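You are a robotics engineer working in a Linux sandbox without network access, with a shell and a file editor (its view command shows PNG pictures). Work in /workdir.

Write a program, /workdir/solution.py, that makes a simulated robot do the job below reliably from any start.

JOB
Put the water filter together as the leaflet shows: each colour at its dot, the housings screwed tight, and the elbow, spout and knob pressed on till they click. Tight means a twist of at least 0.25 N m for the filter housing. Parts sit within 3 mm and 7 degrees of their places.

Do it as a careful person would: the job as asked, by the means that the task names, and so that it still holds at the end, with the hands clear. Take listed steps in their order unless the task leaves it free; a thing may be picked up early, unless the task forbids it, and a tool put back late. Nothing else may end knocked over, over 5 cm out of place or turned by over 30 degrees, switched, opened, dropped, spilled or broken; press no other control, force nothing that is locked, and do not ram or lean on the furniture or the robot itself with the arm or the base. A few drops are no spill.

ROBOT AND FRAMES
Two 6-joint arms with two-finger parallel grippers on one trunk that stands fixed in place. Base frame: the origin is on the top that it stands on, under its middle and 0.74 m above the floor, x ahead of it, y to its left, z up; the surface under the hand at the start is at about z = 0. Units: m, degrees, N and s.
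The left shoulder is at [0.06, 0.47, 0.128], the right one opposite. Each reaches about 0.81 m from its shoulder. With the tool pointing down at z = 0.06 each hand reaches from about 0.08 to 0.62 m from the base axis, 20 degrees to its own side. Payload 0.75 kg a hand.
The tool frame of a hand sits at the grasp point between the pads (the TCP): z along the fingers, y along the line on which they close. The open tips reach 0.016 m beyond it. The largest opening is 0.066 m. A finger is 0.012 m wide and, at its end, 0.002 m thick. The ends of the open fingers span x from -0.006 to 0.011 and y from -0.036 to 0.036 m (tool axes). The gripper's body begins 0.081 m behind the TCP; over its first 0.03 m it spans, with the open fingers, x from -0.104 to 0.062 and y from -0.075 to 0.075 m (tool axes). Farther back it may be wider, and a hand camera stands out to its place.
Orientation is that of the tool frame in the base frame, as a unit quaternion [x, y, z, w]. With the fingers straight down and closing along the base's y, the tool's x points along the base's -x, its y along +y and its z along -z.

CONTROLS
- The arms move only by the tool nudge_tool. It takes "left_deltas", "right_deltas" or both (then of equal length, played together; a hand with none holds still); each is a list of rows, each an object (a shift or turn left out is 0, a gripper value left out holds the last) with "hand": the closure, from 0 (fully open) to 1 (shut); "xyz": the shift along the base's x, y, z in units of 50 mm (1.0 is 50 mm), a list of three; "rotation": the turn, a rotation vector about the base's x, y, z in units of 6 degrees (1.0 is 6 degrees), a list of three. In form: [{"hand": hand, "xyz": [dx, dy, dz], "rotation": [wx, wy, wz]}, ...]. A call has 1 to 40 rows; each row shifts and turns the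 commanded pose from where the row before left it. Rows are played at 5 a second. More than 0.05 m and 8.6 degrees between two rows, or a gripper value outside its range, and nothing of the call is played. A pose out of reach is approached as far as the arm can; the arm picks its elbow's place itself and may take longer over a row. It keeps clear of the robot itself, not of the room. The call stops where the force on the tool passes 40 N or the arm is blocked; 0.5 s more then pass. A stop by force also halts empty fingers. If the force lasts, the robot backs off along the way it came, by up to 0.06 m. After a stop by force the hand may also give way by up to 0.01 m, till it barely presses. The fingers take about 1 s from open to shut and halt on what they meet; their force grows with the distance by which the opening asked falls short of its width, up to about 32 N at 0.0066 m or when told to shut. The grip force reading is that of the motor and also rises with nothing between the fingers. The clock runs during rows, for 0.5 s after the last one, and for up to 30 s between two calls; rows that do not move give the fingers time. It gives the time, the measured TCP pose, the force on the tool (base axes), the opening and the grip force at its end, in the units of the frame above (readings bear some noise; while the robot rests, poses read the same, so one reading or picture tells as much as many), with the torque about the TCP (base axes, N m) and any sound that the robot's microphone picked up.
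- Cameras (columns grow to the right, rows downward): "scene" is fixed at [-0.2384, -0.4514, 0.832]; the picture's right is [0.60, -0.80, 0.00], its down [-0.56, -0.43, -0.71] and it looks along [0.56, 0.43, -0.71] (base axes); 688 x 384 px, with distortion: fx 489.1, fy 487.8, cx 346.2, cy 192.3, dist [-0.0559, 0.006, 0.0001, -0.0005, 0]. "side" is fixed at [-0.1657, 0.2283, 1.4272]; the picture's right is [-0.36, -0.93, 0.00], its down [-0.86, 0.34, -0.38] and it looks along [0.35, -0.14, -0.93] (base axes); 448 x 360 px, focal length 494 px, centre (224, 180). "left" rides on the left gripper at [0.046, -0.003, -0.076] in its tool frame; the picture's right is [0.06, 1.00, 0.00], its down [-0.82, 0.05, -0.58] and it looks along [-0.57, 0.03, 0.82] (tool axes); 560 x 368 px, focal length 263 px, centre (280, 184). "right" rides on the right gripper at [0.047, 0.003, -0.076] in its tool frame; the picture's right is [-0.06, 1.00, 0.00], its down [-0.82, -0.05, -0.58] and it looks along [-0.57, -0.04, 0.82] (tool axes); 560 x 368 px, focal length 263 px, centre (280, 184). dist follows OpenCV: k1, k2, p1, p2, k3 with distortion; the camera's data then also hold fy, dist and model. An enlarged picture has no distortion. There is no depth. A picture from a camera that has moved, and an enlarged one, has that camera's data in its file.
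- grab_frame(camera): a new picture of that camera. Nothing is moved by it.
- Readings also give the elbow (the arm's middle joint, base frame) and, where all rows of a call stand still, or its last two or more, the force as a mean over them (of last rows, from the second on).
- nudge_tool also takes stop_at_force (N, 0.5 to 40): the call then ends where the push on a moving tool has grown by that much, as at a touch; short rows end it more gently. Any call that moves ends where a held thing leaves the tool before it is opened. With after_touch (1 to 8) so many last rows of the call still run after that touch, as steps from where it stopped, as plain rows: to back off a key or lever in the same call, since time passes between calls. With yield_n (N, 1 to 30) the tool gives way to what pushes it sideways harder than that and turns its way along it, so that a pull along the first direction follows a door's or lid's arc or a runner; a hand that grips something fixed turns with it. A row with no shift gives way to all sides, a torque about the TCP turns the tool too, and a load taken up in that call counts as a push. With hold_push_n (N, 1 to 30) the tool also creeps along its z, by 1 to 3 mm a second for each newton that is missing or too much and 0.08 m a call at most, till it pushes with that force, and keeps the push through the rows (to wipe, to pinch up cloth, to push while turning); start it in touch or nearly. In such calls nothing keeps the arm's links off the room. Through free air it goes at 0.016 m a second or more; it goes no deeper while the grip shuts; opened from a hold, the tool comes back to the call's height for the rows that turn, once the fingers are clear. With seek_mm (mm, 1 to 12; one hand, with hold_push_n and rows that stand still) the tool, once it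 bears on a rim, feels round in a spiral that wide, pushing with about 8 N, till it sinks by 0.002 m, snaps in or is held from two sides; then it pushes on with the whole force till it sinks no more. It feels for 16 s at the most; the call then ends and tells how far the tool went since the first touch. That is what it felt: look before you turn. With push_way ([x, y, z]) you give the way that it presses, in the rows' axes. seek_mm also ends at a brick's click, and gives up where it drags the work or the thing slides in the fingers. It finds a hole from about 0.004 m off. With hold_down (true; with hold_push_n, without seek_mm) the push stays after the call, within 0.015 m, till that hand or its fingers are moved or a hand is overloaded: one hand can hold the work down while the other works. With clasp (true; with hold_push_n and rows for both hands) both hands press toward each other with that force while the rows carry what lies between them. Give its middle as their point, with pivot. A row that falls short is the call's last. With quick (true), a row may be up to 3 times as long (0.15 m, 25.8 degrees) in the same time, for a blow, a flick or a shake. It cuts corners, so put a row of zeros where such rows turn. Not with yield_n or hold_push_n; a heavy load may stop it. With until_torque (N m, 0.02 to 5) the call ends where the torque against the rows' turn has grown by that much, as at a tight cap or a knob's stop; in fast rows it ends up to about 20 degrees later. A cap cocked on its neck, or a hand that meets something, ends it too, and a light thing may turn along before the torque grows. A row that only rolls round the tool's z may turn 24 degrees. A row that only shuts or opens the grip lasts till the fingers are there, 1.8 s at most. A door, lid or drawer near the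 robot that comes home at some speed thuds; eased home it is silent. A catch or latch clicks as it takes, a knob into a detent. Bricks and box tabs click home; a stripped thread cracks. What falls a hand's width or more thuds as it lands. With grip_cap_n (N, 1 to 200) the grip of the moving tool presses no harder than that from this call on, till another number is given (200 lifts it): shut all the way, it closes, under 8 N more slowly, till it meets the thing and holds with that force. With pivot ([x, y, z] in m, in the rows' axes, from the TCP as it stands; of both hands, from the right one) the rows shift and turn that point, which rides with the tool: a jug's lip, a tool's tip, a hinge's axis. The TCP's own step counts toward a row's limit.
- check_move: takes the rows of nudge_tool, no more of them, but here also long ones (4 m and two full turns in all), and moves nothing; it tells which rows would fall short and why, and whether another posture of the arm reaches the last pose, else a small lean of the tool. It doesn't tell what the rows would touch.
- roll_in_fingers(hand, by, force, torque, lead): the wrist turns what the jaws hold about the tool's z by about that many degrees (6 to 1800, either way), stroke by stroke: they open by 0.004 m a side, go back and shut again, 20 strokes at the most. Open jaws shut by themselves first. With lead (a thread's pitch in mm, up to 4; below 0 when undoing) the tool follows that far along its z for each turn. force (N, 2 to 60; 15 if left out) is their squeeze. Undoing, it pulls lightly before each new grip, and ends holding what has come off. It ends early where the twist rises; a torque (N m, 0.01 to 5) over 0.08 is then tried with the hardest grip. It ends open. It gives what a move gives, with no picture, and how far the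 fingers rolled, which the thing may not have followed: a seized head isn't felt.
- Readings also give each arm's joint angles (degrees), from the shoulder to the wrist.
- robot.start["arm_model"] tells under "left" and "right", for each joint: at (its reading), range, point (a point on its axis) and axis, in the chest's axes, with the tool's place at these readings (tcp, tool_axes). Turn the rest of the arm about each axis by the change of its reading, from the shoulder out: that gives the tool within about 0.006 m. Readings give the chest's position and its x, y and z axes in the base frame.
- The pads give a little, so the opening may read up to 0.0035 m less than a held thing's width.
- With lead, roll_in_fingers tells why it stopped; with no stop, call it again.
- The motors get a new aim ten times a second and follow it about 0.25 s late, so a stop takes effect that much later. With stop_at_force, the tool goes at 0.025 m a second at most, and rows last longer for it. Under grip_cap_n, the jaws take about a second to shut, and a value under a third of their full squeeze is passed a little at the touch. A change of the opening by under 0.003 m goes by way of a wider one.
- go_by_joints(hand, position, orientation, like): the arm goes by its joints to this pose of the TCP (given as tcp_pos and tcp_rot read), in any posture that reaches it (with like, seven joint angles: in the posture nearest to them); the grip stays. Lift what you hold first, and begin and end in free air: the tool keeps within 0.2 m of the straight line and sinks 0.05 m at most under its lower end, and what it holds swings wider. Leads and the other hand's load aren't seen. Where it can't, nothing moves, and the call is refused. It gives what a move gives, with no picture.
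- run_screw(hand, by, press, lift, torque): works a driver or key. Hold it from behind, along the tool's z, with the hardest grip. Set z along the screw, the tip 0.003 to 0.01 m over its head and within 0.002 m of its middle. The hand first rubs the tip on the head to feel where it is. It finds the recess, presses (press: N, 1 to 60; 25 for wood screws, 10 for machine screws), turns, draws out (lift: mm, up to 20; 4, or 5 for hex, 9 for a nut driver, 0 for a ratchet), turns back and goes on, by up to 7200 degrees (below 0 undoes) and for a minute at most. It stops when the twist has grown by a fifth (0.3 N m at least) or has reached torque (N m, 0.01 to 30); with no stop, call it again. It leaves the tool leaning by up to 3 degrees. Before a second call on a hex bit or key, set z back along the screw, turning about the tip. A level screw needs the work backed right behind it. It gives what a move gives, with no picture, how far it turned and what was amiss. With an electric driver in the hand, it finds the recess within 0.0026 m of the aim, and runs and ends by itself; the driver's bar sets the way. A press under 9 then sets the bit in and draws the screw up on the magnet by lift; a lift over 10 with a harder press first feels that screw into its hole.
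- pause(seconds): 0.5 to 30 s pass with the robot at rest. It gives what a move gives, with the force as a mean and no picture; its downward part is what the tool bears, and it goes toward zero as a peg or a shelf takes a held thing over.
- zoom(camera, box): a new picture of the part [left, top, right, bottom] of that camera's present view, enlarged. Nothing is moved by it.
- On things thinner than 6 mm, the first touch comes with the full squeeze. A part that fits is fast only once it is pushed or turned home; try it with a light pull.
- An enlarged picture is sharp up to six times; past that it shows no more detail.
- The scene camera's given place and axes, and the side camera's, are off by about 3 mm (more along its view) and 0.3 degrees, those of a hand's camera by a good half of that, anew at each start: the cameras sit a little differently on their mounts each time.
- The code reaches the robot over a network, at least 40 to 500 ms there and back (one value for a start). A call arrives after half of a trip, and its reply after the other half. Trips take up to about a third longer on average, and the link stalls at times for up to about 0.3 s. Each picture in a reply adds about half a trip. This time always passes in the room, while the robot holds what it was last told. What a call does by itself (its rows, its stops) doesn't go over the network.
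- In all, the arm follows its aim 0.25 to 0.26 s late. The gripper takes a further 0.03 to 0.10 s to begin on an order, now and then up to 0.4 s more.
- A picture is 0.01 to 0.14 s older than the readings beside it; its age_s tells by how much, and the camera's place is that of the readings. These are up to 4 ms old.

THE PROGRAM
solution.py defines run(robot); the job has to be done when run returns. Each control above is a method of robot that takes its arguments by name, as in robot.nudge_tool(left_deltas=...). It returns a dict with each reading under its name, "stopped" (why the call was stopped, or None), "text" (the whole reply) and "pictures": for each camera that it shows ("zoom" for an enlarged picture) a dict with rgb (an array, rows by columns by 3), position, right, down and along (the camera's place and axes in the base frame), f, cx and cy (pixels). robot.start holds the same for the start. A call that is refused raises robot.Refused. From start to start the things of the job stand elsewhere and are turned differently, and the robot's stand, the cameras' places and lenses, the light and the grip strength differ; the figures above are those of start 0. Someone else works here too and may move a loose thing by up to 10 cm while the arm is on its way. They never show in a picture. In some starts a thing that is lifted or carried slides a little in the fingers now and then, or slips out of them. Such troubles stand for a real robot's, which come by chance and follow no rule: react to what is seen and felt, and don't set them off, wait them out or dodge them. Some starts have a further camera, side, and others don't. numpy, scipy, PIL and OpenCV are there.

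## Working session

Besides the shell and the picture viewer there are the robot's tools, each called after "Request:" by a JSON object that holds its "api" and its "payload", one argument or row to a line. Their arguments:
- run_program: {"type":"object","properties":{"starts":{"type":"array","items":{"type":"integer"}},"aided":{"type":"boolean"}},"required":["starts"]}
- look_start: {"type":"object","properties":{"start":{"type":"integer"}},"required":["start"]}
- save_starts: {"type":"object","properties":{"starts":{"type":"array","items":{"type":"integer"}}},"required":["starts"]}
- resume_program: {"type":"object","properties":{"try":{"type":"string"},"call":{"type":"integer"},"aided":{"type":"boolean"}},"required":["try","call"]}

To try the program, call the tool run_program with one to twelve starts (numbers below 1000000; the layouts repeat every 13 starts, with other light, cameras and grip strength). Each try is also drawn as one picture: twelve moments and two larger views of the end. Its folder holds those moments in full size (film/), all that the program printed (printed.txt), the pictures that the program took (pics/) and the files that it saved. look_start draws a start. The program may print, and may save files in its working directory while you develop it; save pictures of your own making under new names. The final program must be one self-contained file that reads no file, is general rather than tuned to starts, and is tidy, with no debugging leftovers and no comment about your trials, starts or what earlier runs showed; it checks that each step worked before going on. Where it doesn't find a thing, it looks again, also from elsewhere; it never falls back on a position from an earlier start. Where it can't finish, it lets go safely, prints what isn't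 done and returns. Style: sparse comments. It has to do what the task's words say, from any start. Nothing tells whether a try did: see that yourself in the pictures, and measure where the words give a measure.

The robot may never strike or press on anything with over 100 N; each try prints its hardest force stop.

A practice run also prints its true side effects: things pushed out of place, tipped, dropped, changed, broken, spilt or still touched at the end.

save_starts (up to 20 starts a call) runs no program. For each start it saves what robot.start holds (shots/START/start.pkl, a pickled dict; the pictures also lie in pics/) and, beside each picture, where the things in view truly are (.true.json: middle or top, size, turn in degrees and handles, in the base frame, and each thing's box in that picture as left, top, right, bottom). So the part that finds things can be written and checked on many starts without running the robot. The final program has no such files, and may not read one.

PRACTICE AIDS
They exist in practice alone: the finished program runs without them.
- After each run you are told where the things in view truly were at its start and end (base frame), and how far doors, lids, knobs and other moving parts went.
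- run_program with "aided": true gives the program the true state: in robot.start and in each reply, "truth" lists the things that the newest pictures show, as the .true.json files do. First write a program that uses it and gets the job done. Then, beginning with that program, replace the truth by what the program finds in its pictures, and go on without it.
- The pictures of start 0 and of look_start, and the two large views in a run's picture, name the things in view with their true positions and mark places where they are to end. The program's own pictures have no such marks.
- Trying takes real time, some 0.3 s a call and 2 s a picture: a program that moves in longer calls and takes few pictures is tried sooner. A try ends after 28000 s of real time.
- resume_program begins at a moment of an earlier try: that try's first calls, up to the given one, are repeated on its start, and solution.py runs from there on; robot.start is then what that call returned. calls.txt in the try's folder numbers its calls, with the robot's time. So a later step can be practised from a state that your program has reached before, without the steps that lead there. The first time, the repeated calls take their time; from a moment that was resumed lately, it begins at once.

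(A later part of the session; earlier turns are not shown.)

```bash
cd /workdir; python3 - <<'E'
import pickle, json, cv2, numpy as np
for n in range(13):
    s=pickle.load(open(f'shots/{n}/start.pkl','rb'))
    print('start',n, list(s['pictures']), s['left_tcp_pos'], s['right_tcp_pos'], s['chest position'], s['arm_model']['left']['point'][1], s['pictures']['scene']['position'], s['pictures']['scene']['rgb'].shape,s['pictures']['scene']['f'],s['pictures']['left']['rgb'].shape,s['pictures']['left']['f'])
    seen={}
    for c in s['pictures']:
        d=json.load(open(f'shots/{n}/pics/000_{c}.true.json'))
        for t in d['things']:
            seen[(t['name'],tuple(t['centre']))]=t
    for k in sorted(seen): 
        t=seen[k]; print('   ',t['name'],t['centre'],t['size'],t['yaw'],t['tilt'],t['foot_top_z'],{a:b for a,b in t.items() if a not in('name','centre','size','yaw','tilt','foot_top_z','box')})
ims=[]
for n in range(13):
    s=pickle.load(open(f'shots/{n}/start.pkl','rb'))
    ims.append(cv2.resize(s['pictures']['scene']['rgb'],(688,384))[:,:,::-1])
ims.append(ims[0]*0);ims.append(ims[0]*0)
cv2.imwrite('pics/all_a.png',np.vstack([np.hstack(ims[i:i+2]) for i in (0,2,4)]))
cv2.imwrite('pics/all_b.png',np.vstack([np.hstack(ims[i:i+2]) for i in (6,8,10,12)]))
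E
```

```text
start 0 ['scene', 'right', 'left', 'side'] [0.3463, 0.0647, 0.2291] [0.2915, -0.2018, 0.3053] [-0.0001, -0.0002, 0.128] [0.06, 0.47, 0.0] [-0.2384 -0.4514  0.832 ] (384, 688, 3) 489.1 (368, 560, 3) 263.0
    carbon cartridge [0.176, 0.379, 0.031] [0.036, 0.036, 0.062] 154.0 0 [0.0, 0.062] {}
    cartridge cap [0.211, 0.018, 0.016] [0.044, 0.044, 0.012] 12.0 33 [-0.002, 0.035] {}
    cartridge cap [0.288, -0.26, 0.018] [0.044, 0.044, 0.012] -107.0 0 [0.012, 0.024] {}
    cartridge cap [0.432, -0.336, 0.018] [0.044, 0.044, 0.012] -39.0 0 [0.012, 0.024] {}
    cartridge washer [0.211, 0.216, 0.012] [0.03, 0.03, 0.006] -1.0 44 [-0.001, 0.025] {}
    cartridge washer [0.335, 0.467, 0.003] [0.03, 0.03, 0.006] 40.0 0 [0.0, 0.006] {}
    cartridge washer [0.525, 0.459, 0.003] [0.03, 0.03, 0.006] -66.0 0 [0.0, 0.006] {}
    check valve [0.312, -0.049, 0.021] [0.014, 0.014, 0.018] -138.0 0 [0.012, 0.03] {}
    filter base [0.405, 0.015, 0.043] [0.27, 0.14, 0.062] -90.0 0 [0.012, 0.074] {}
    filter housing [0.367, -0.219, 0.057] [0.054, 0.054, 0.089] 108.0 0 [0.012, 0.101] {}
    flow limiter [0.441, -0.141, 0.021] [0.014, 0.014, 0.018] 100.0 0 [0.012, 0.03] {}
    housing seal [0.192, 0.489, 0.003] [0.055, 0.055, 0.005] -14.0 0 [0.0, 0.005] {}
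    housing seal [0.292, 0.196, 0.015] [0.055, 0.055, 0.005] -166.0 0 [0.012, 0.017] {}
    housing seal [0.377, 0.299, 0.015] [0.055, 0.055, 0.005] 159.0 0 [0.012, 0.017] {}
    mineral cartridge [0.419, 0.209, 0.043] [0.036, 0.036, 0.062] 82.0 0 [0.012, 0.074] {}
    sediment cartridge [0.512, 0.298, 0.043] [0.036, 0.036, 0.062] -130.0 0 [0.012, 0.074] {}
start 1 ['scene', 'right', 'left', 'side'] [0.394, 0.4684, 0.2017] [0.3232, -0.357, 0.3186] [-0.0001, -0.0, 0.1281] [0.06, 0.47, 0.0] [-0.2611  0.458   0.9157] (384, 688, 3) 422.3 (368, 560, 3) 263.0
    carbon cartridge [0.43, 0.396, 0.043] [0.036, 0.036, 0.062] -85.0 0 [0.012, 0.074] {}
    cartridge cap [0.122, -0.162, 0.006] [0.044, 0.044, 0.012] 111.0 0 [0.0, 0.012] {}
    cartridge cap [0.346, -0.473, 0.006] [0.044, 0.044, 0.012] 174.0 0 [0.0, 0.012] {}
    cartridge cap [0.529, -0.349, 0.013] [0.044, 0.044, 0.012] 129.0 21 [-0.003, 0.03] {}
    cartridge washer [0.102, 0.226, 0.003] [0.03, 0.03, 0.006] 176.0 0 [0.0, 0.006] {}
    cartridge washer [0.416, 0.292, 0.015] [0.03, 0.03, 0.006] -12.0 0 [0.012, 0.018] {}
    cartridge washer [0.493, 0.211, 0.015] [0.03, 0.03, 0.006] 81.0 0 [0.012, 0.018] {}
    check valve [0.235, -0.239, 0.021] [0.014, 0.014, 0.018] -54.0 0 [0.012, 0.03] {}
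    filter base [0.405, 0.015, 0.043] [0.27, 0.14, 0.062] -90.0 0 [0.012, 0.074] {}
    filter housing [0.45, -0.175, 0.057] [0.054, 0.054, 0.089] -90.0 0 [0.012, 0.101] {}
    flow limiter [0.202, -0.027, 0.009] [0.014, 0.014, 0.018] -26.0 0 [0.0, 0.018] {}
    housing seal [0.157, 0.114, 0.003] [0.055, 0.055, 0.005] 165.0 0 [0.0, 0.005] {}
    housing seal [0.261, 0.208, 0.015] [0.055, 0.055, 0.005] -63.0 0 [0.012, 0.017] {}
    housing seal [0.274, 0.11, 0.015] [0.055, 0.055, 0.005] -153.0 0 [0.012, 0.017] {}
    mineral cartridge [0.17, 0.209, 0.031] [0.036, 0.036, 0.062] -23.0 0 [0.0, 0.062] {}
    sediment cartridge [0.502, 0.307, 0.043] [0.036, 0.036, 0.062] -86.0 0 [0.012, 0.074] {}
start 2 ['scene', 'right', 'left', 'side'] [0.2882, 0.007, 0.2302] [0.2566, -0.3309, 0.358] [0.0002, -0.0001, 0.128] [0.06, 0.47, 0.0] [ 0.5192 -0.5986  0.8689] (384, 688, 3) 406.7 (368, 560, 3) 263.0
    carbon cartridge [0.463, 0.318, 0.043] [0.036, 0.036, 0.062] 96.0 0 [0.012, 0.074] {}
    cartridge cap [0.149, -0.063, 0.013] [0.044, 0.044, 0.012] -21.0 19 [-0.002, 0.028] {}
    cartridge cap [0.159, -0.337, 0.015] [0.044, 0.044, 0.012] -155.0 29 [-0.003, 0.034] {}
    cartridge cap [0.232, -0.441, 0.006] [0.044, 0.044, 0.012] -150.0 0 [0.0, 0.012] {}
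    cartridge washer [0.083, 0.054, 0.003] [0.03, 0.03, 0.006] 156.0 0 [0.0, 0.006] {}
    cartridge washer [0.274, 0.145, 0.015] [0.03, 0.03, 0.006] 22.0 0 [0.012, 0.018] {}
    check valve [0.371, -0.143, 0.021] [0.014, 0.014, 0.018] -82.0 0 [0.012, 0.03] {}
    filter base [0.388, 0.036, 0.043] [0.27, 0.14, 0.062] -95.0 0 [0.012, 0.074] {}
    filter housing [0.264, -0.186, 0.057] [0.054, 0.054, 0.089] 18.0 0 [0.012, 0.101] {}
    filter housing [0.419, -0.245, 0.057] [0.054, 0.054, 0.089] 4.0 0 [0.012, 0.101] {}
    flow limiter [0.277, -0.071, 0.021] [0.014, 0.014, 0.018] -144.0 0 [0.012, 0.03] {}
    housing seal [0.04, 0.314, 0.003] [0.055, 0.055, 0.005] 167.0 0 [0.0, 0.005] {}
    housing seal [0.201, 0.278, 0.015] [0.055, 0.055, 0.005] 4.0 0 [0.012, 0.017] {}
    housing seal [0.413, 0.385, 0.015] [0.055, 0.055, 0.005] -175.0 0 [0.012, 0.017] {}
    mineral cartridge [0.258, 0.442, 0.031] [0.036, 0.036, 0.062] 89.0 0 [0.0, 0.062] {}
    sediment cartridge [0.382, 0.221, 0.043] [0.036, 0.036, 0.062] 101.0 0 [0.012, 0.074] {}
start 3 ['scene', 'right', 'left', 'side'] [0.3945, 0.4685, 0.2021] [0.2622, -0.3266, 0.3497] [-0.0001, -0.0, 0.128] [0.06, 0.47, 0.0] [ 0.5627 -1.0524  1.0416] (384, 688, 3) 488.6 (368, 560, 3) 263.0
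    carbon cartridge [0.495, 0.473, 0.018] [0.036, 0.036, 0.062] -180.0 90 [-0.007, 0.043] {}
    cartridge cap [0.23, -0.167, 0.018] [0.044, 0.044, 0.012] -179.0 0 [0.012, 0.024] {}
    cartridge cap [0.275, -0.383, 0.018] [0.044, 0.044, 0.012] 150.0 0 [0.012, 0.024] {}
    cartridge cap [0.562, -0.43, 0.006] [0.044, 0.044, 0.012] -150.0 0 [0.0, 0.012] {}
    cartridge washer [0.335, 0.492, 0.003] [0.03, 0.03, 0.006] 30.0 0 [0.0, 0.006] {}
    cartridge washer [0.339, 0.271, 0.015] [0.03, 0.03, 0.006] -102.0 0 [0.012, 0.018] {}
    cartridge washer [0.571, 0.282, 0.003] [0.03, 0.03, 0.006] -88.0 0 [0.0, 0.006] {}
    check valve [0.231, -0.289, 0.021] [0.014, 0.014, 0.018] 53.0 0 [0.012, 0.03] {}
    filter base [0.405, 0.015, 0.043] [0.27, 0.14, 0.062] -90.0 0 [0.012, 0.074] {}
    filter housing [0.45, -0.175, 0.057] [0.054, 0.054, 0.089] -90.0 0 [0.012, 0.101] {}
    flow limiter [0.499, 0.232, 0.021] [0.014, 0.014, 0.018] -5.0 0 [0.012, 0.03] {}
    housing seal [0.194, 0.379, 0.009] [0.055, 0.055, 0.005] 49.0 14 [-0.003, 0.021] {}
    housing seal [0.2, 0.11, 0.01] [0.055, 0.055, 0.005] -152.0 17 [-0.003, 0.023] {}
    housing seal [0.249, 0.204, 0.015] [0.055, 0.055, 0.005] 147.0 0 [0.012, 0.017] {}
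    mineral cartridge [0.541, 0.366, 0.031] [0.036, 0.036, 0.062] -170.0 0 [0.0, 0.062] {}
    sediment cartridge [0.249, 0.299, 0.043] [0.036, 0.036, 0.062] -38.0 0 [0.012, 0.074] {}
start 4 ['scene', 'right', 'left', 'side'] [0.2875, 0.0106, 0.2289] [0.288, -0.3037, 0.2966] [0.0001, -0.0, 0.1281] [0.06, 0.47, 0.0] [-0.1977  0.4855  0.9577] (384, 688, 3) 409.8 (368, 560, 3) 263.0
    carbon cartridge [0.109, 0.16, 0.018] [0.036, 0.036, 0.062] -89.0 90 [0.0, 0.037] {}
    cartridge cap [0.151, -0.345, 0.013] [0.044, 0.044, 0.012] 169.0 21 [-0.002, 0.028] {}
    cartridge cap [0.159, -0.084, 0.015] [0.044, 0.044, 0.012] 177.0 29 [-0.001, 0.032] {}
    cartridge cap [0.576, -0.27, 0.006] [0.044, 0.044, 0.012] -87.0 0 [0.0, 0.012] {}
    cartridge washer [0.316, 0.425, 0.01] [0.03, 0.03, 0.006] 147.0 29 [-0.003, 0.023] {}
    cartridge washer [0.39, 0.285, 0.015] [0.03, 0.03, 0.006] 82.0 0 [0.012, 0.018] {}
    cartridge washer [0.544, 0.262, 0.003] [0.03, 0.03, 0.006] -139.0 0 [0.0, 0.006] {}
    check valve [0.289, 0.22, 0.021] [0.014, 0.014, 0.018] -49.0 0 [0.012, 0.03] {}
    filter base [0.355, 0.015, 0.043] [0.27, 0.14, 0.062] -90.0 0 [0.012, 0.074] {}
    filter housing [0.4, -0.175, 0.057] [0.054, 0.054, 0.089] -90.0 0 [0.012, 0.101] {}
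    flow limiter [0.243, -0.014, 0.021] [0.014, 0.014, 0.018] -16.0 0 [0.012, 0.03] {}
    housing seal [0.156, 0.297, 0.011] [0.055, 0.055, 0.005] 43.0 20 [-0.004, 0.027] {}
    housing seal [0.157, 0.081, 0.012] [0.055, 0.055, 0.005] -7.0 20 [-0.001, 0.025] {}
    housing seal [0.251, 0.434, 0.01] [0.055, 0.055, 0.005] 3.0 15 [0.0, 0.02] {}
    mineral cartridge [0.476, 0.468, 0.018] [0.036, 0.036, 0.062] -12.0 90 [-0.007, 0.043] {}
    sediment cartridge [0.338, 0.348, 0.043] [0.036, 0.036, 0.062] 134.0 0 [0.012, 0.074] {}
start 5 ['scene', 'right', 'left', 'side'] [0.287, 0.0212, 0.2291] [0.3113, -0.2802, 0.2996] [-0.0001, 0.0001, 0.1279] [0.06, 0.47, 0.0] [ 0.5298 -0.7883  0.8061] (384, 688, 3) 373.5 (368, 560, 3) 263.0
    carbon cartridge [0.437, 0.22, 0.043] [0.036, 0.036, 0.062] -116.0 0 [0.012, 0.074] {}
    cartridge cap [0.17, -0.09, 0.006] [0.044, 0.044, 0.012] -130.0 0 [0.0, 0.012] {}
    cartridge cap [0.21, -0.197, 0.016] [0.044, 0.044, 0.012] -42.0 30 [-0.005, 0.036] {}
    cartridge cap [0.389, -0.471, 0.006] [0.044, 0.044, 0.012] 51.0 0 [0.0, 0.012] {}
    cartridge washer [0.263, 0.225, 0.015] [0.03, 0.03, 0.006] -105.0 0 [0.012, 0.018] {}
    cartridge washer [0.27, 0.14, 0.015] [0.03, 0.03, 0.006] -25.0 0 [0.012, 0.018] {}
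    cartridge washer [0.51, 0.285, 0.015] [0.03, 0.03, 0.006] -70.0 0 [0.012, 0.018] {}
    check valve [0.197, 0.186, 0.009] [0.014, 0.014, 0.018] 81.0 0 [0.0, 0.018] {}
    filter base [0.405, 0.015, 0.043] [0.27, 0.14, 0.062] -90.0 0 [0.012, 0.074] {}
    filter housing [0.437, -0.178, 0.057] [0.054, 0.054, 0.089] 5.0 0 [0.012, 0.101] {}
    flow limiter [0.197, 0.232, 0.007] [0.014, 0.014, 0.018] 90.0 90 [-0.003, 0.017] {}
    housing seal [0.194, 0.37, 0.009] [0.055, 0.055, 0.005] -3.0 15 [0.0, 0.019] {}
    housing seal [0.286, 0.466, 0.003] [0.055, 0.055, 0.005] 117.0 0 [0.0, 0.005] {}
    housing seal [0.421, 0.411, 0.015] [0.055, 0.055, 0.005] -74.0 0 [0.012, 0.017] {}
    mineral cartridge [0.532, 0.424, 0.031] [0.036, 0.036, 0.062] -26.0 0 [0.0, 0.062] {}
    sediment cartridge [0.46, 0.32, 0.043] [0.036, 0.036, 0.062] -90.0 0 [0.012, 0.074] {}
start 6 ['scene', 'right', 'left', 'side'] [0.3957, 0.47, 0.2605] [0.3433, -0.4857, 0.2679] [0.0002, 0.0002, 0.1279] [0.06, 0.47, 0.0] [-0.2487 -0.6282  0.9077] (384, 688, 3) 421.0 (368, 560, 3) 263.0
    carbon cartridge [0.515, 0.45, 0.018] [0.036, 0.036, 0.062] 123.0 90 [-0.003, 0.039] {}
    cartridge cap [0.068, -0.273, 0.006] [0.044, 0.044, 0.012] 134.0 0 [0.0, 0.012] {}
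    cartridge cap [0.215, -0.192, 0.018] [0.044, 0.044, 0.012] -19.0 0 [0.012, 0.024] {}
    cartridge cap [0.311, -0.234, 0.018] [0.044, 0.044, 0.012] -139.0 0 [0.012, 0.024] {}
    cartridge washer [0.183, 0.469, 0.003] [0.03, 0.03, 0.006] -44.0 0 [0.0, 0.006] {}
    cartridge washer [0.249, 0.472, 0.003] [0.03, 0.03, 0.006] -129.0 0 [0.0, 0.006] {}
    cartridge washer [0.396, 0.299, 0.015] [0.03, 0.03, 0.006] -117.0 0 [0.012, 0.018] {}
    check valve [0.455, -0.076, 0.021] [0.014, 0.014, 0.018] -92.0 0 [0.012, 0.03] {}
    filter base [0.355, 0.015, 0.043] [0.27, 0.14, 0.062] -90.0 0 [0.012, 0.074] {}
    filter housing [0.4, -0.175, 0.057] [0.054, 0.054, 0.089] -90.0 0 [0.012, 0.101] {}
    flow limiter [0.257, 0.082, 0.021] [0.014, 0.014, 0.018] -59.0 0 [0.012, 0.03] {}
    housing seal [0.1, 0.147, 0.003] [0.055, 0.055, 0.005] 152.0 0 [0.0, 0.005] {}
    housing seal [0.218, 0.024, 0.015] [0.055, 0.055, 0.005] -7.0 0 [0.012, 0.017] {}
    housing seal [0.244, 0.307, 0.015] [0.055, 0.055, 0.005] -2.0 0 [0.012, 0.017] {}
    mineral cartridge [0.496, 0.343, 0.031] [0.036, 0.036, 0.062] -83.0 0 [0.0, 0.062] {}
    sediment cartridge [0.12, 0.349, 0.031] [0.036, 0.036, 0.062] -134.0 0 [0.0, 0.062] {}
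start 7 ['scene', 'right', 'left', 'side'] [0.3507, 0.0401, 0.2303] [0.2722, -0.2266, 0.311] [0.0002, -0.0001, 0.128] [0.06, 0.47, 0.0] [ 0.5234 -0.6666  0.8219] (384, 688, 3) 368.6 (368, 560, 3) 263.0
    carbon cartridge [0.491, 0.464, 0.031] [0.036, 0.036, 0.062] -53.0 0 [0.0, 0.062] {}
    cartridge cap [0.249, 0.069, 0.018] [0.044, 0.044, 0.012] 160.0 0 [0.012, 0.024] {}
    cartridge cap [0.269, -0.238, 0.018] [0.044, 0.044, 0.012] -107.0 0 [0.012, 0.024] {}
    cartridge cap [0.374, -0.416, 0.006] [0.044, 0.044, 0.012] 16.0 0 [0.0, 0.012] {}
    cartridge washer [0.157, -0.106, 0.003] [0.03, 0.03, 0.006] 145.0 0 [0.0, 0.006] {}
    cartridge washer [0.208, 0.407, 0.011] [0.03, 0.03, 0.006] 40.0 36 [-0.004, 0.025] {}
    cartridge washer [0.607, 0.324, 0.003] [0.03, 0.03, 0.006] 88.0 0 [0.0, 0.006] {}
    check valve [0.158, -0.224, 0.007] [0.014, 0.014, 0.018] -56.0 90 [-0.001, 0.015] {}
    filter base [0.384, 0.12, 0.043] [0.27, 0.14, 0.062] -99.0 0 [0.012, 0.074] {}
    filter housing [0.476, -0.175, 0.057] [0.054, 0.054, 0.089] 93.0 0 [0.012, 0.101] {}
    flow limiter [0.311, 0.376, 0.021] [0.014, 0.014, 0.018] 152.0 0 [0.012, 0.03] {}
    housing seal [0.248, 0.177, 0.015] [0.055, 0.055, 0.005] -5.0 0 [0.012, 0.017] {}
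    housing seal [0.318, 0.469, 0.003] [0.055, 0.055, 0.005] -10.0 0 [0.0, 0.005] {}
    housing seal [0.52, 0.298, 0.013] [0.055, 0.055, 0.005] 175.0 23 [-0.001, 0.026] {}
    mineral cartridge [0.236, 0.329, 0.043] [0.036, 0.036, 0.062] -33.0 0 [0.012, 0.074] {}
    sediment cartridge [0.461, 0.374, 0.043] [0.036, 0.036, 0.062] -176.0 0 [0.012, 0.074] {}
start 8 ['scene', 'right', 'left', 'side'] [0.3946, 0.472, 0.2017] [0.3012, -0.2914, 0.3412] [0.0002, 0.0001, 0.1279] [0.06, 0.47, 0.0] [ 0.4255 -1.1376  0.876 ] (384, 688, 3) 489.1 (368, 560, 3) 263.0
    carbon cartridge [0.509, 0.283, 0.043] [0.036, 0.036, 0.062] 150.0 0 [0.012, 0.074] {}
    cartridge cap [0.241, -0.341, 0.018] [0.044, 0.044, 0.012] -149.0 0 [0.012, 0.024] {}
    cartridge cap [0.377, -0.303, 0.018] [0.044, 0.044, 0.012] 123.0 0 [0.012, 0.024] {}
    cartridge cap [0.521, -0.343, 0.015] [0.044, 0.044, 0.012] -32.0 29 [-0.004, 0.035] {}
    cartridge washer [0.149, 0.279, 0.003] [0.03, 0.03, 0.006] -12.0 0 [0.0, 0.006] {}
    cartridge washer [0.341, 0.48, 0.003] [0.03, 0.03, 0.006] -92.0 0 [0.0, 0.006] {}
    cartridge washer [0.508, 0.42, 0.012] [0.03, 0.03, 0.006] -165.0 42 [-0.003, 0.027] {}
    check valve [0.242, -0.059, 0.021] [0.014, 0.014, 0.018] -65.0 0 [0.012, 0.03] {}
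    filter base [0.405, 0.015, 0.043] [0.27, 0.14, 0.062] -90.0 0 [0.012, 0.074] {}
    filter housing [0.45, -0.175, 0.057] [0.054, 0.054, 0.089] -90.0 0 [0.012, 0.101] {}
    flow limiter [0.266, 0.228, 0.021] [0.014, 0.014, 0.018] -75.0 0 [0.012, 0.03] {}
    housing seal [0.252, 0.138, 0.015] [0.055, 0.055, 0.005] 162.0 0 [0.012, 0.017] {}
    housing seal [0.305, 0.383, 0.015] [0.055, 0.055, 0.005] 70.0 0 [0.012, 0.017] {}
    housing seal [0.451, 0.354, 0.015] [0.055, 0.055, 0.005] 16.0 0 [0.012, 0.017] {}
    mineral cartridge [0.357, 0.296, 0.043] [0.036, 0.036, 0.062] 71.0 0 [0.012, 0.074] {}
    sediment cartridge [0.378, 0.221, 0.043] [0.036, 0.036, 0.062] 37.0 0 [0.012, 0.074] {}
start 9 ['scene', 'right', 'left', 'side'] [0.2868, 0.0262, 0.2294] [0.3238, -0.2645, 0.2953] [-0.0, -0.0001, 0.1278] [0.06, 0.47, 0.0] [-0.2991 -0.6357  0.6861] (384, 688, 3) 489.1 (368, 560, 3) 263.0
    carbon cartridge [0.498, 0.213, 0.043] [0.036, 0.036, 0.062] -75.0 0 [0.012, 0.074] {}
    cartridge cap [0.276, -0.058, 0.018] [0.044, 0.044, 0.012] 149.0 0 [0.012, 0.024] {}
    cartridge cap [0.292, -0.17, 0.018] [0.044, 0.044, 0.012] 57.0 0 [0.012, 0.024] {}
    cartridge cap [0.42, -0.381, 0.018] [0.044, 0.044, 0.012] 19.0 0 [0.012, 0.024] {}
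    cartridge washer [0.126, 0.295, 0.003] [0.03, 0.03, 0.006] -71.0 0 [0.0, 0.006] {}
    cartridge washer [0.145, -0.081, 0.003] [0.03, 0.03, 0.006] -74.0 0 [0.0, 0.006] {}
    cartridge washer [0.329, 0.46, 0.003] [0.03, 0.03, 0.006] -123.0 0 [0.0, 0.006] {}
    check valve [0.198, -0.139, 0.007] [0.014, 0.014, 0.018] 90.0 90 [-0.001, 0.015] {}
    filter base [0.405, 0.015, 0.043] [0.27, 0.14, 0.062] -90.0 0 [0.012, 0.074] {}
    filter housing [0.45, -0.175, 0.057] [0.054, 0.054, 0.089] -90.0 0 [0.012, 0.101] {}
    flow limiter [0.259, -0.236, 0.021] [0.014, 0.014, 0.018] -31.0 0 [0.012, 0.03] {}
    housing seal [0.135, 0.047, 0.003] [0.055, 0.055, 0.005] 54.0 0 [0.0, 0.005] {}
    housing seal [0.245, 0.455, 0.003] [0.055, 0.055, 0.005] -92.0 0 [0.0, 0.005] {}
    housing seal [0.432, 0.275, 0.015] [0.055, 0.055, 0.005] 4.0 0 [0.012, 0.017] {}
    mineral cartridge [0.19, 0.331, 0.031] [0.036, 0.036, 0.062] 127.0 0 [0.0, 0.062] {}
    sediment cartridge [0.287, 0.31, 0.043] [0.036, 0.036, 0.062] -5.0 0 [0.012, 0.074] {}
start 10 ['scene', 'right', 'left', 'side'] [0.3959, 0.4687, 0.2857] [0.335, -0.4344, 0.292] [0.0001, 0.0001, 0.1279] [0.06, 0.47, 0.0] [-0.2034 -0.7879  1.1279] (384, 688, 3) 489.1 (368, 560, 3) 263.0
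    carbon cartridge [0.313, 0.451, 0.031] [0.036, 0.036, 0.062] 142.0 0 [0.0, 0.062] {}
    cartridge cap [0.23, 0.018, 0.018] [0.044, 0.044, 0.012] -17.0 0 [0.012, 0.024] {}
    cartridge cap [0.334, -0.355, 0.018] [0.044, 0.044, 0.012] -180.0 0 [0.012, 0.024] {}
    cartridge cap [0.379, -0.466, 0.006] [0.044, 0.044, 0.012] -80.0 0 [0.0, 0.012] {}
    cartridge washer [0.392, 0.322, 0.015] [0.03, 0.03, 0.006] 77.0 0 [0.012, 0.018] {}
    cartridge washer [0.487, 0.3, 0.015] [0.03, 0.03, 0.006] 149.0 0 [0.012, 0.018] {}
    cartridge washer [0.627, 0.306, 0.003] [0.03, 0.03, 0.006] -153.0 0 [0.0, 0.006] {}
    check valve [0.349, -0.149, 0.021] [0.014, 0.014, 0.018] -119.0 0 [0.012, 0.03] {}
    filter base [0.405, 0.015, 0.043] [0.27, 0.14, 0.062] -90.0 0 [0.012, 0.074] {}
    filter housing [0.45, -0.175, 0.057] [0.054, 0.054, 0.089] -90.0 0 [0.012, 0.101] {}
    flow limiter [0.426, 0.186, 0.021] [0.014, 0.014, 0.018] 87.0 0 [0.012, 0.03] {}
    housing seal [0.197, 0.149, 0.01] [0.055, 0.055, 0.005] 0.0 15 [0.0, 0.019] {}
    housing seal [0.215, 0.404, 0.011] [0.055, 0.055, 0.005] -147.0 18 [-0.003, 0.024] {}
    housing seal [0.308, 0.32, 0.015] [0.055, 0.055, 0.005] -133.0 0 [0.012, 0.017] {}
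    mineral cartridge [0.495, 0.221, 0.043] [0.036, 0.036, 0.062] 0.0 0 [0.012, 0.074] {}
    sediment cartridge [0.428, 0.457, 0.031] [0.036, 0.036, 0.062] 28.0 0 [0.0, 0.062] {}
start 11 ['scene', 'right', 'left', 'side'] [0.396, 0.4704, 0.2992] [0.2916, -0.3008, 0.3046] [-0.0001, 0.0001, 0.1281] [0.06, 0.47, 0.0] [-0.2254 -0.6155  1.184 ] (384, 688, 3) 489.1 (368, 560, 3) 263.0
    carbon cartridge [0.446, 0.45, 0.031] [0.036, 0.036, 0.062] 111.0 0 [0.0, 0.062] {}
    cartridge cap [0.336, -0.332, 0.018] [0.044, 0.044, 0.012] -102.0 0 [0.012, 0.024] {}
    cartridge cap [0.352, -0.252, 0.018] [0.044, 0.044, 0.012] -58.0 0 [0.012, 0.024] {}
    cartridge cap [0.442, -0.389, 0.016] [0.044, 0.044, 0.012] 60.0 32 [-0.004, 0.037] {}
    cartridge washer [0.129, 0.337, 0.003] [0.03, 0.03, 0.006] 137.0 0 [0.0, 0.006] {}
    cartridge washer [0.216, -0.052, 0.015] [0.03, 0.03, 0.006] 151.0 0 [0.012, 0.018] {}
    cartridge washer [0.504, 0.218, 0.015] [0.03, 0.03, 0.006] 175.0 0 [0.012, 0.018] {}
    check valve [0.243, -0.14, 0.021] [0.014, 0.014, 0.018] -71.0 0 [0.012, 0.03] {}
    filter base [0.405, 0.015, 0.043] [0.27, 0.14, 0.062] -90.0 0 [0.012, 0.074] {}
    filter housing [0.45, -0.175, 0.057] [0.054, 0.054, 0.089] -90.0 0 [0.012, 0.101] {}
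    flow limiter [0.194, 0.1, 0.009] [0.014, 0.014, 0.018] 110.0 0 [0.0, 0.018] {}
    housing seal [0.235, 0.477, 0.003] [0.055, 0.055, 0.005] 110.0 0 [0.0, 0.005] {}
    housing seal [0.424, 0.314, 0.015] [0.055, 0.055, 0.005] -77.0 0 [0.012, 0.017] {}
    housing seal [0.533, 0.307, 0.01] [0.055, 0.055, 0.005] -88.0 15 [0.0, 0.02] {}
    mineral cartridge [0.372, 0.408, 0.043] [0.036, 0.036, 0.062] 29.0 0 [0.012, 0.074] {}
    sediment cartridge [0.378, 0.213, 0.043] [0.036, 0.036, 0.062] -180.0 0 [0.012, 0.074] {}
start 12 ['scene', 'right', 'left', 'side'] [0.3965, 0.4698, 0.3046] [0.3628, -0.4706, 0.3113] [0.0, 0.0001, 0.128] [0.06, 0.47, 0.0] [-0.1348 -0.511   0.9432] (384, 688, 3) 415.3 (368, 560, 3) 263.0
    carbon cartridge [0.28, 0.439, 0.031] [0.036, 0.036, 0.062] 15.0 0 [0.0, 0.062] {}
    cartridge cap [0.191, -0.209, 0.018] [0.044, 0.044, 0.012] -18.0 0 [0.012, 0.024] {}
    cartridge cap [0.301, -0.312, 0.018] [0.044, 0.044, 0.012] -116.0 0 [0.012, 0.024] {}
    cartridge cap [0.336, -0.399, 0.013] [0.044, 0.044, 0.012] -7.0 21 [-0.001, 0.027] {}
    cartridge washer [0.026, 0.204, 0.003] [0.03, 0.03, 0.006] -48.0 0 [0.0, 0.006] {}
    cartridge washer [0.185, 0.459, 0.003] [0.03, 0.03, 0.006] 145.0 0 [0.0, 0.006] {}
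    cartridge washer [0.386, 0.126, 0.015] [0.03, 0.03, 0.006] -127.0 0 [0.012, 0.018] {}
    check valve [0.141, 0.115, 0.009] [0.014, 0.014, 0.018] 123.0 0 [0.0, 0.018] {}
    filter base [0.372, -0.05, 0.043] [0.27, 0.14, 0.062] 85.0 0 [0.012, 0.074] {}
    filter housing [0.525, -0.238, 0.027] [0.054, 0.054, 0.089] 94.0 90 [-0.005, 0.058] {}
    flow limiter [0.141, 0.227, 0.009] [0.014, 0.014, 0.018] 173.0 0 [0.0, 0.018] {}
    housing seal [0.241, 0.343, 0.015] [0.055, 0.055, 0.005] -161.0 0 [0.012, 0.017] {}
    housing seal [0.275, 0.154, 0.015] [0.055, 0.055, 0.005] 53.0 0 [0.012, 0.017] {}
    housing seal [0.474, 0.294, 0.011] [0.055, 0.055, 0.005] 110.0 20 [-0.003, 0.026] {}
    mineral cartridge [0.137, 0.029, 0.031] [0.036, 0.036, 0.062] 111.0 0 [0.0, 0.062] {}
    sediment cartridge [0.436, 0.372, 0.043] [0.036, 0.036, 0.062] -6.0 0 [0.012, 0.074] {}
```

View /workdir/pics/all_a.png

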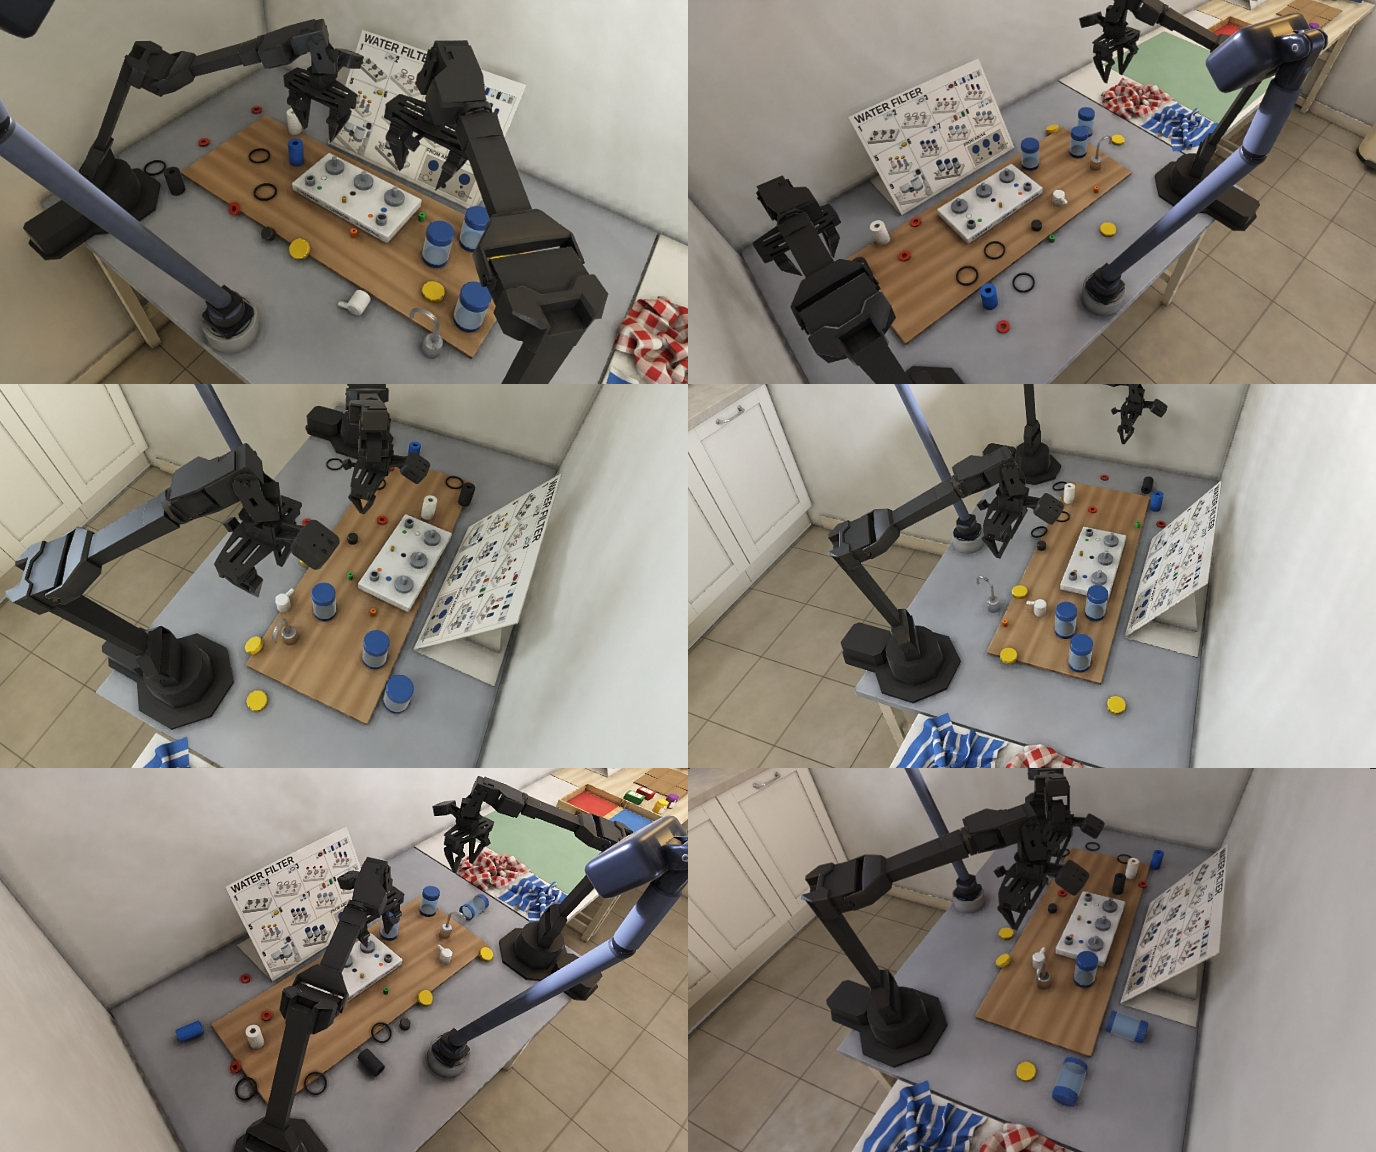

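View /workdir/pics/all_b.png

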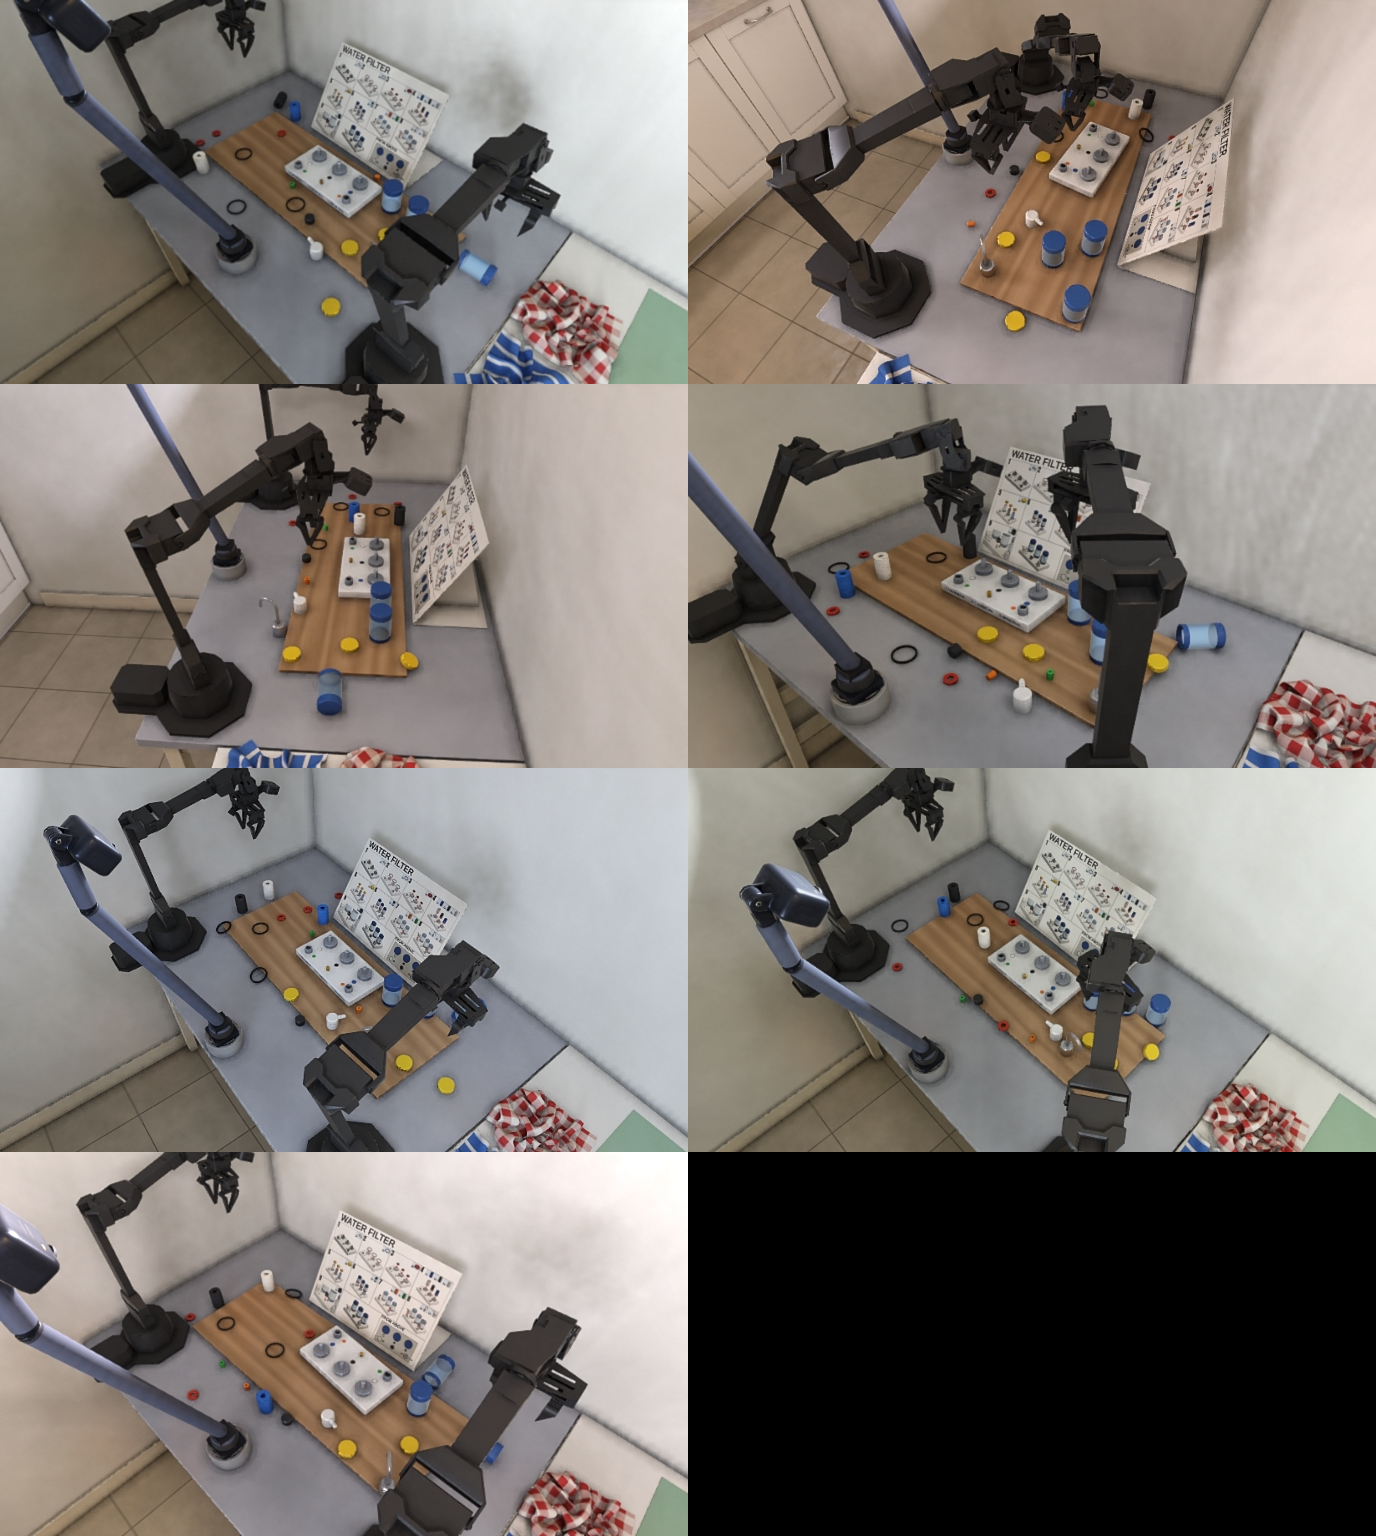

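```bash
cd /workdir; cat > solution.py <<'E'
import numpy as np, cv2, pickle
def sv(n,r,c='zoom'):
    p=r['pictures'][c]
    cv2.imwrite(n+'.png',p['rgb'][:,:,::-1]); print(n,{a:(b if a!='rgb' else b.shape) for a,b in p.items()})
def run(robot):
    print([m for m in dir(robot) if not m.startswith('_')])
    print(robot.start.get('truth'))
    r=robot.zoom(camera='scene',box=[150,50,340,220]); sv('z_leaf',r); print(r['text']); print(r.keys())
    for i,(x,y) in enumerate([(160,90),(230,55),(175,150),(245,110)]):
        r=robot.zoom(camera='scene',box=[x-5,y,x+95,y+70]); sv(f'z_leaf{i}',r)
    r=robot.zoom(camera='scene',box=[240,160,365,250]); sv('z_base',r)
    r=robot.zoom(camera='scene',box=[330,100,445,215]); sv('z_parts',r)
    r=robot.nudge_tool(left_deltas=[{'xyz':[0,0,0.2]}]*3); print(r['text']); print(r.keys(), r['pictures'].keys())
E
```

```text
(no output)
```

Request:
{"api": "run_program", "payload": {
  "starts": [1],
  "aided": true
}}

```text
start 1: the program ran to its end; ended at 2 s after 8 calls; force stops 0; side effects: none; picture: runs/002_start1/film.png
truly, at the start (base frame, m): filter base middle [0.405, 0.015, 0.043], turned -90.0 degrees; housing seal middle [0.157, 0.114, 0.003], turned 165.0 degrees; cartridge washer middle [0.493, 0.211, 0.015], turned 81.0 degrees; sediment cartridge middle [0.502, 0.307, 0.043], turned -86.0 degrees; cartridge cap middle [0.122, -0.162, 0.006], turned 111.0 degrees; housing seal middle [0.261, 0.208, 0.015], turned -63.0 degrees; cartridge washer middle [0.416, 0.292, 0.015], turned -12.0 degrees; carbon cartridge middle [0.43, 0.396, 0.043], turned -85.0 degrees; cartridge cap middle [0.346, -0.473, 0.006], turned 174.0 degrees; housing seal middle [0.274, 0.11, 0.015], turned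 -153.0 degrees; cartridge washer middle [0.102, 0.226, 0.003], turned 176.0 degrees; mineral cartridge middle [0.17, 0.209, 0.031], turned -23.0 degrees; cartridge cap middle [0.529, -0.349, 0.013], turned 129.0 degrees; flow limiter middle [0.202, -0.027, 0.009], turned -26.0 degrees; check valve middle [0.235, -0.239, 0.021], turned -54.0 degrees; filter housing middle [0.45, -0.175, 0.057], turned -90.0 degrees
truly, at the end (base frame, m): filter base middle [0.405, 0.015, 0.043], turned -90.0 degrees; housing seal middle [0.157, 0.114, 0.003], turned 165.0 degrees; cartridge washer middle [0.493, 0.211, 0.015], turned 81.0 degrees; sediment cartridge middle [0.502, 0.307, 0.043], turned -86.0 degrees; cartridge cap middle [0.122, -0.162, 0.006], turned 111.0 degrees; housing seal middle [0.261, 0.208, 0.015], turned -63.0 degrees; cartridge washer middle [0.416, 0.292, 0.015], turned -12.0 degrees; carbon cartridge middle [0.43, 0.396, 0.043], turned -85.0 degrees; cartridge cap middle [0.346, -0.473, 0.006], turned 174.0 degrees; housing seal middle [0.274, 0.11, 0.015], turned -153.0 degrees; cartridge washer middle [0.102, 0.226, 0.003], turned 176.0 degrees; mineral cartridge middle [0.17, 0.209, 0.031], turned -23.0 degrees; cartridge cap middle [0.529, -0.349, 0.013], turned 129.0 degrees; flow limiter middle [0.202, -0.027, 0.009], turned -26.0 degrees; check valve middle [0.235, -0.239, 0.021], turned -54.0 degrees; filter housing middle [0.45, -0.175, 0.057], turned -90.0 degrees
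': array([-0.6818, -0.7316,  0.    ]), 'down': array([-0.5382,  0.5016, -0.6773]), 'along': array([ 0.4955, -0.4617, -0.7357]), 'f': 2256.4, 'cx': 727.7, 'cy': 743.1, 'age_s': 0.037, 'rgb': (382, 688, 3)}
z_leaf2 {'position': array([-0.2611,  0.458 ,  0.9157]), 'right': array([-0.6818, -0.7316,  0.    ]), 'down': array([-0.5382,  0.5016, -0.6773]), 'along': array([ 0.4955, -0.4617, -0.7357]), 'f': 2278.0, 'cx': 1029.3, 'cy': 231.0, 'age_s': 0.035, 'rgb': (382, 688, 3)}
z_leaf3 {'position': array([-0.2611,  0.458 ,  0.9157]), 'right': array([-0.6818, -0.7316,  0.    ]), 'down': array([-0.5382,  0.5016, -0.6773]), 'along': array([ 0.4955, -0.4617, -0.7357]), 'f': 2286.2, 'cx': 649.6, 'cy': 449.0, 'age_s': 0.042, 'rgb': (382, 688, 3)}
z_base {'position': array([-0.2611,  0.458 ,  0.9157]), 'right': array([-0.6818, -0.7316,  0.    ]), 'down': array([-0.5382,  0.5016, -0.6773]), 'along': array([ 0.4955, -0.4617, -0.7357]), 'f': 1782.0, 'cx': 529.3, 'cy': 137.1, 'age_s': 0.049, 'rgb': (382, 688, 3)}
z_parts {'position': array([-0.2611,  0.458 ,  0.9157]), 'right': array([-0.6818, -0.7316,  0.    ]), 'down': array([-0.5382,  0.5016, -0.6773]), 'along': array([ 0.4955, -0.4617, -0.7357]), 'f': 1391.7, 'cx': 206.9, 'cy': 306.8, 'age_s': 0.033, 'rgb': (382, 688, 3)}
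clock: 2.1
left_tcp_pos: [0.3926, 0.4685, 0.2268]
left_tcp_rot: [0.001, 1.0, 0.001, -0.017]
left_force: [-2.0, -0.1, -2.1]
left_wrist_torque: [0.01, -0.06, 0.0]
left_finger_gap: 0.0661
left_grip_force: 0.1
left_joint angles: [0.3, -3.7, 0.0, 94.6, -0.1, 91.2, 0.2]
left_elbow: [0.1009, 0.4726, 0.4314]
right_tcp_pos: [0.3232, -0.3571, 0.3186]
right_tcp_rot: [-0.001, 1.0, -0.004, -0.008]
right_force: [-0.6, -0.5, -0.5]
right_wrist_torque: [-0.01, 0.06, 0.05]
right_finger_gap: 0.0663
right_grip_force: 0.0
right_joint angles: [23.3, -10.9, 0.0, 84.5, -0.1, 107.4, 23.2]
right_elbow: [0.0626, -0.4694, 0.4333]
left joints allow a turn about the tool's z of: [170.0, -170.0]
chest position: [-0.0001, -0.0, 0.1281]
chest axes: [[1.0, 0.0, 0.0], [0.0, 1.0, 0.0], [0.0, 0.0, 1.0]]
dict_keys(['stopped', 'text', 'clock', 'left_tcp_pos', 'left_tcp_rot', 'left_force', 'left_wrist_torque', 'left_finger_gap', 'left_grip_force', 'left_joint angles', 'left_elbow', 'right_tcp_pos', 'right_tcp_rot', 'right_force', 'right_wrist_torque', 'right_finger_gap', 'right_grip_force', 'right_joint angles', 'right_elbow', "left joints allow a turn about the tool's z of", 'chest position', 'chest axes', 'truth', 'pictures']) dict_keys([])
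```

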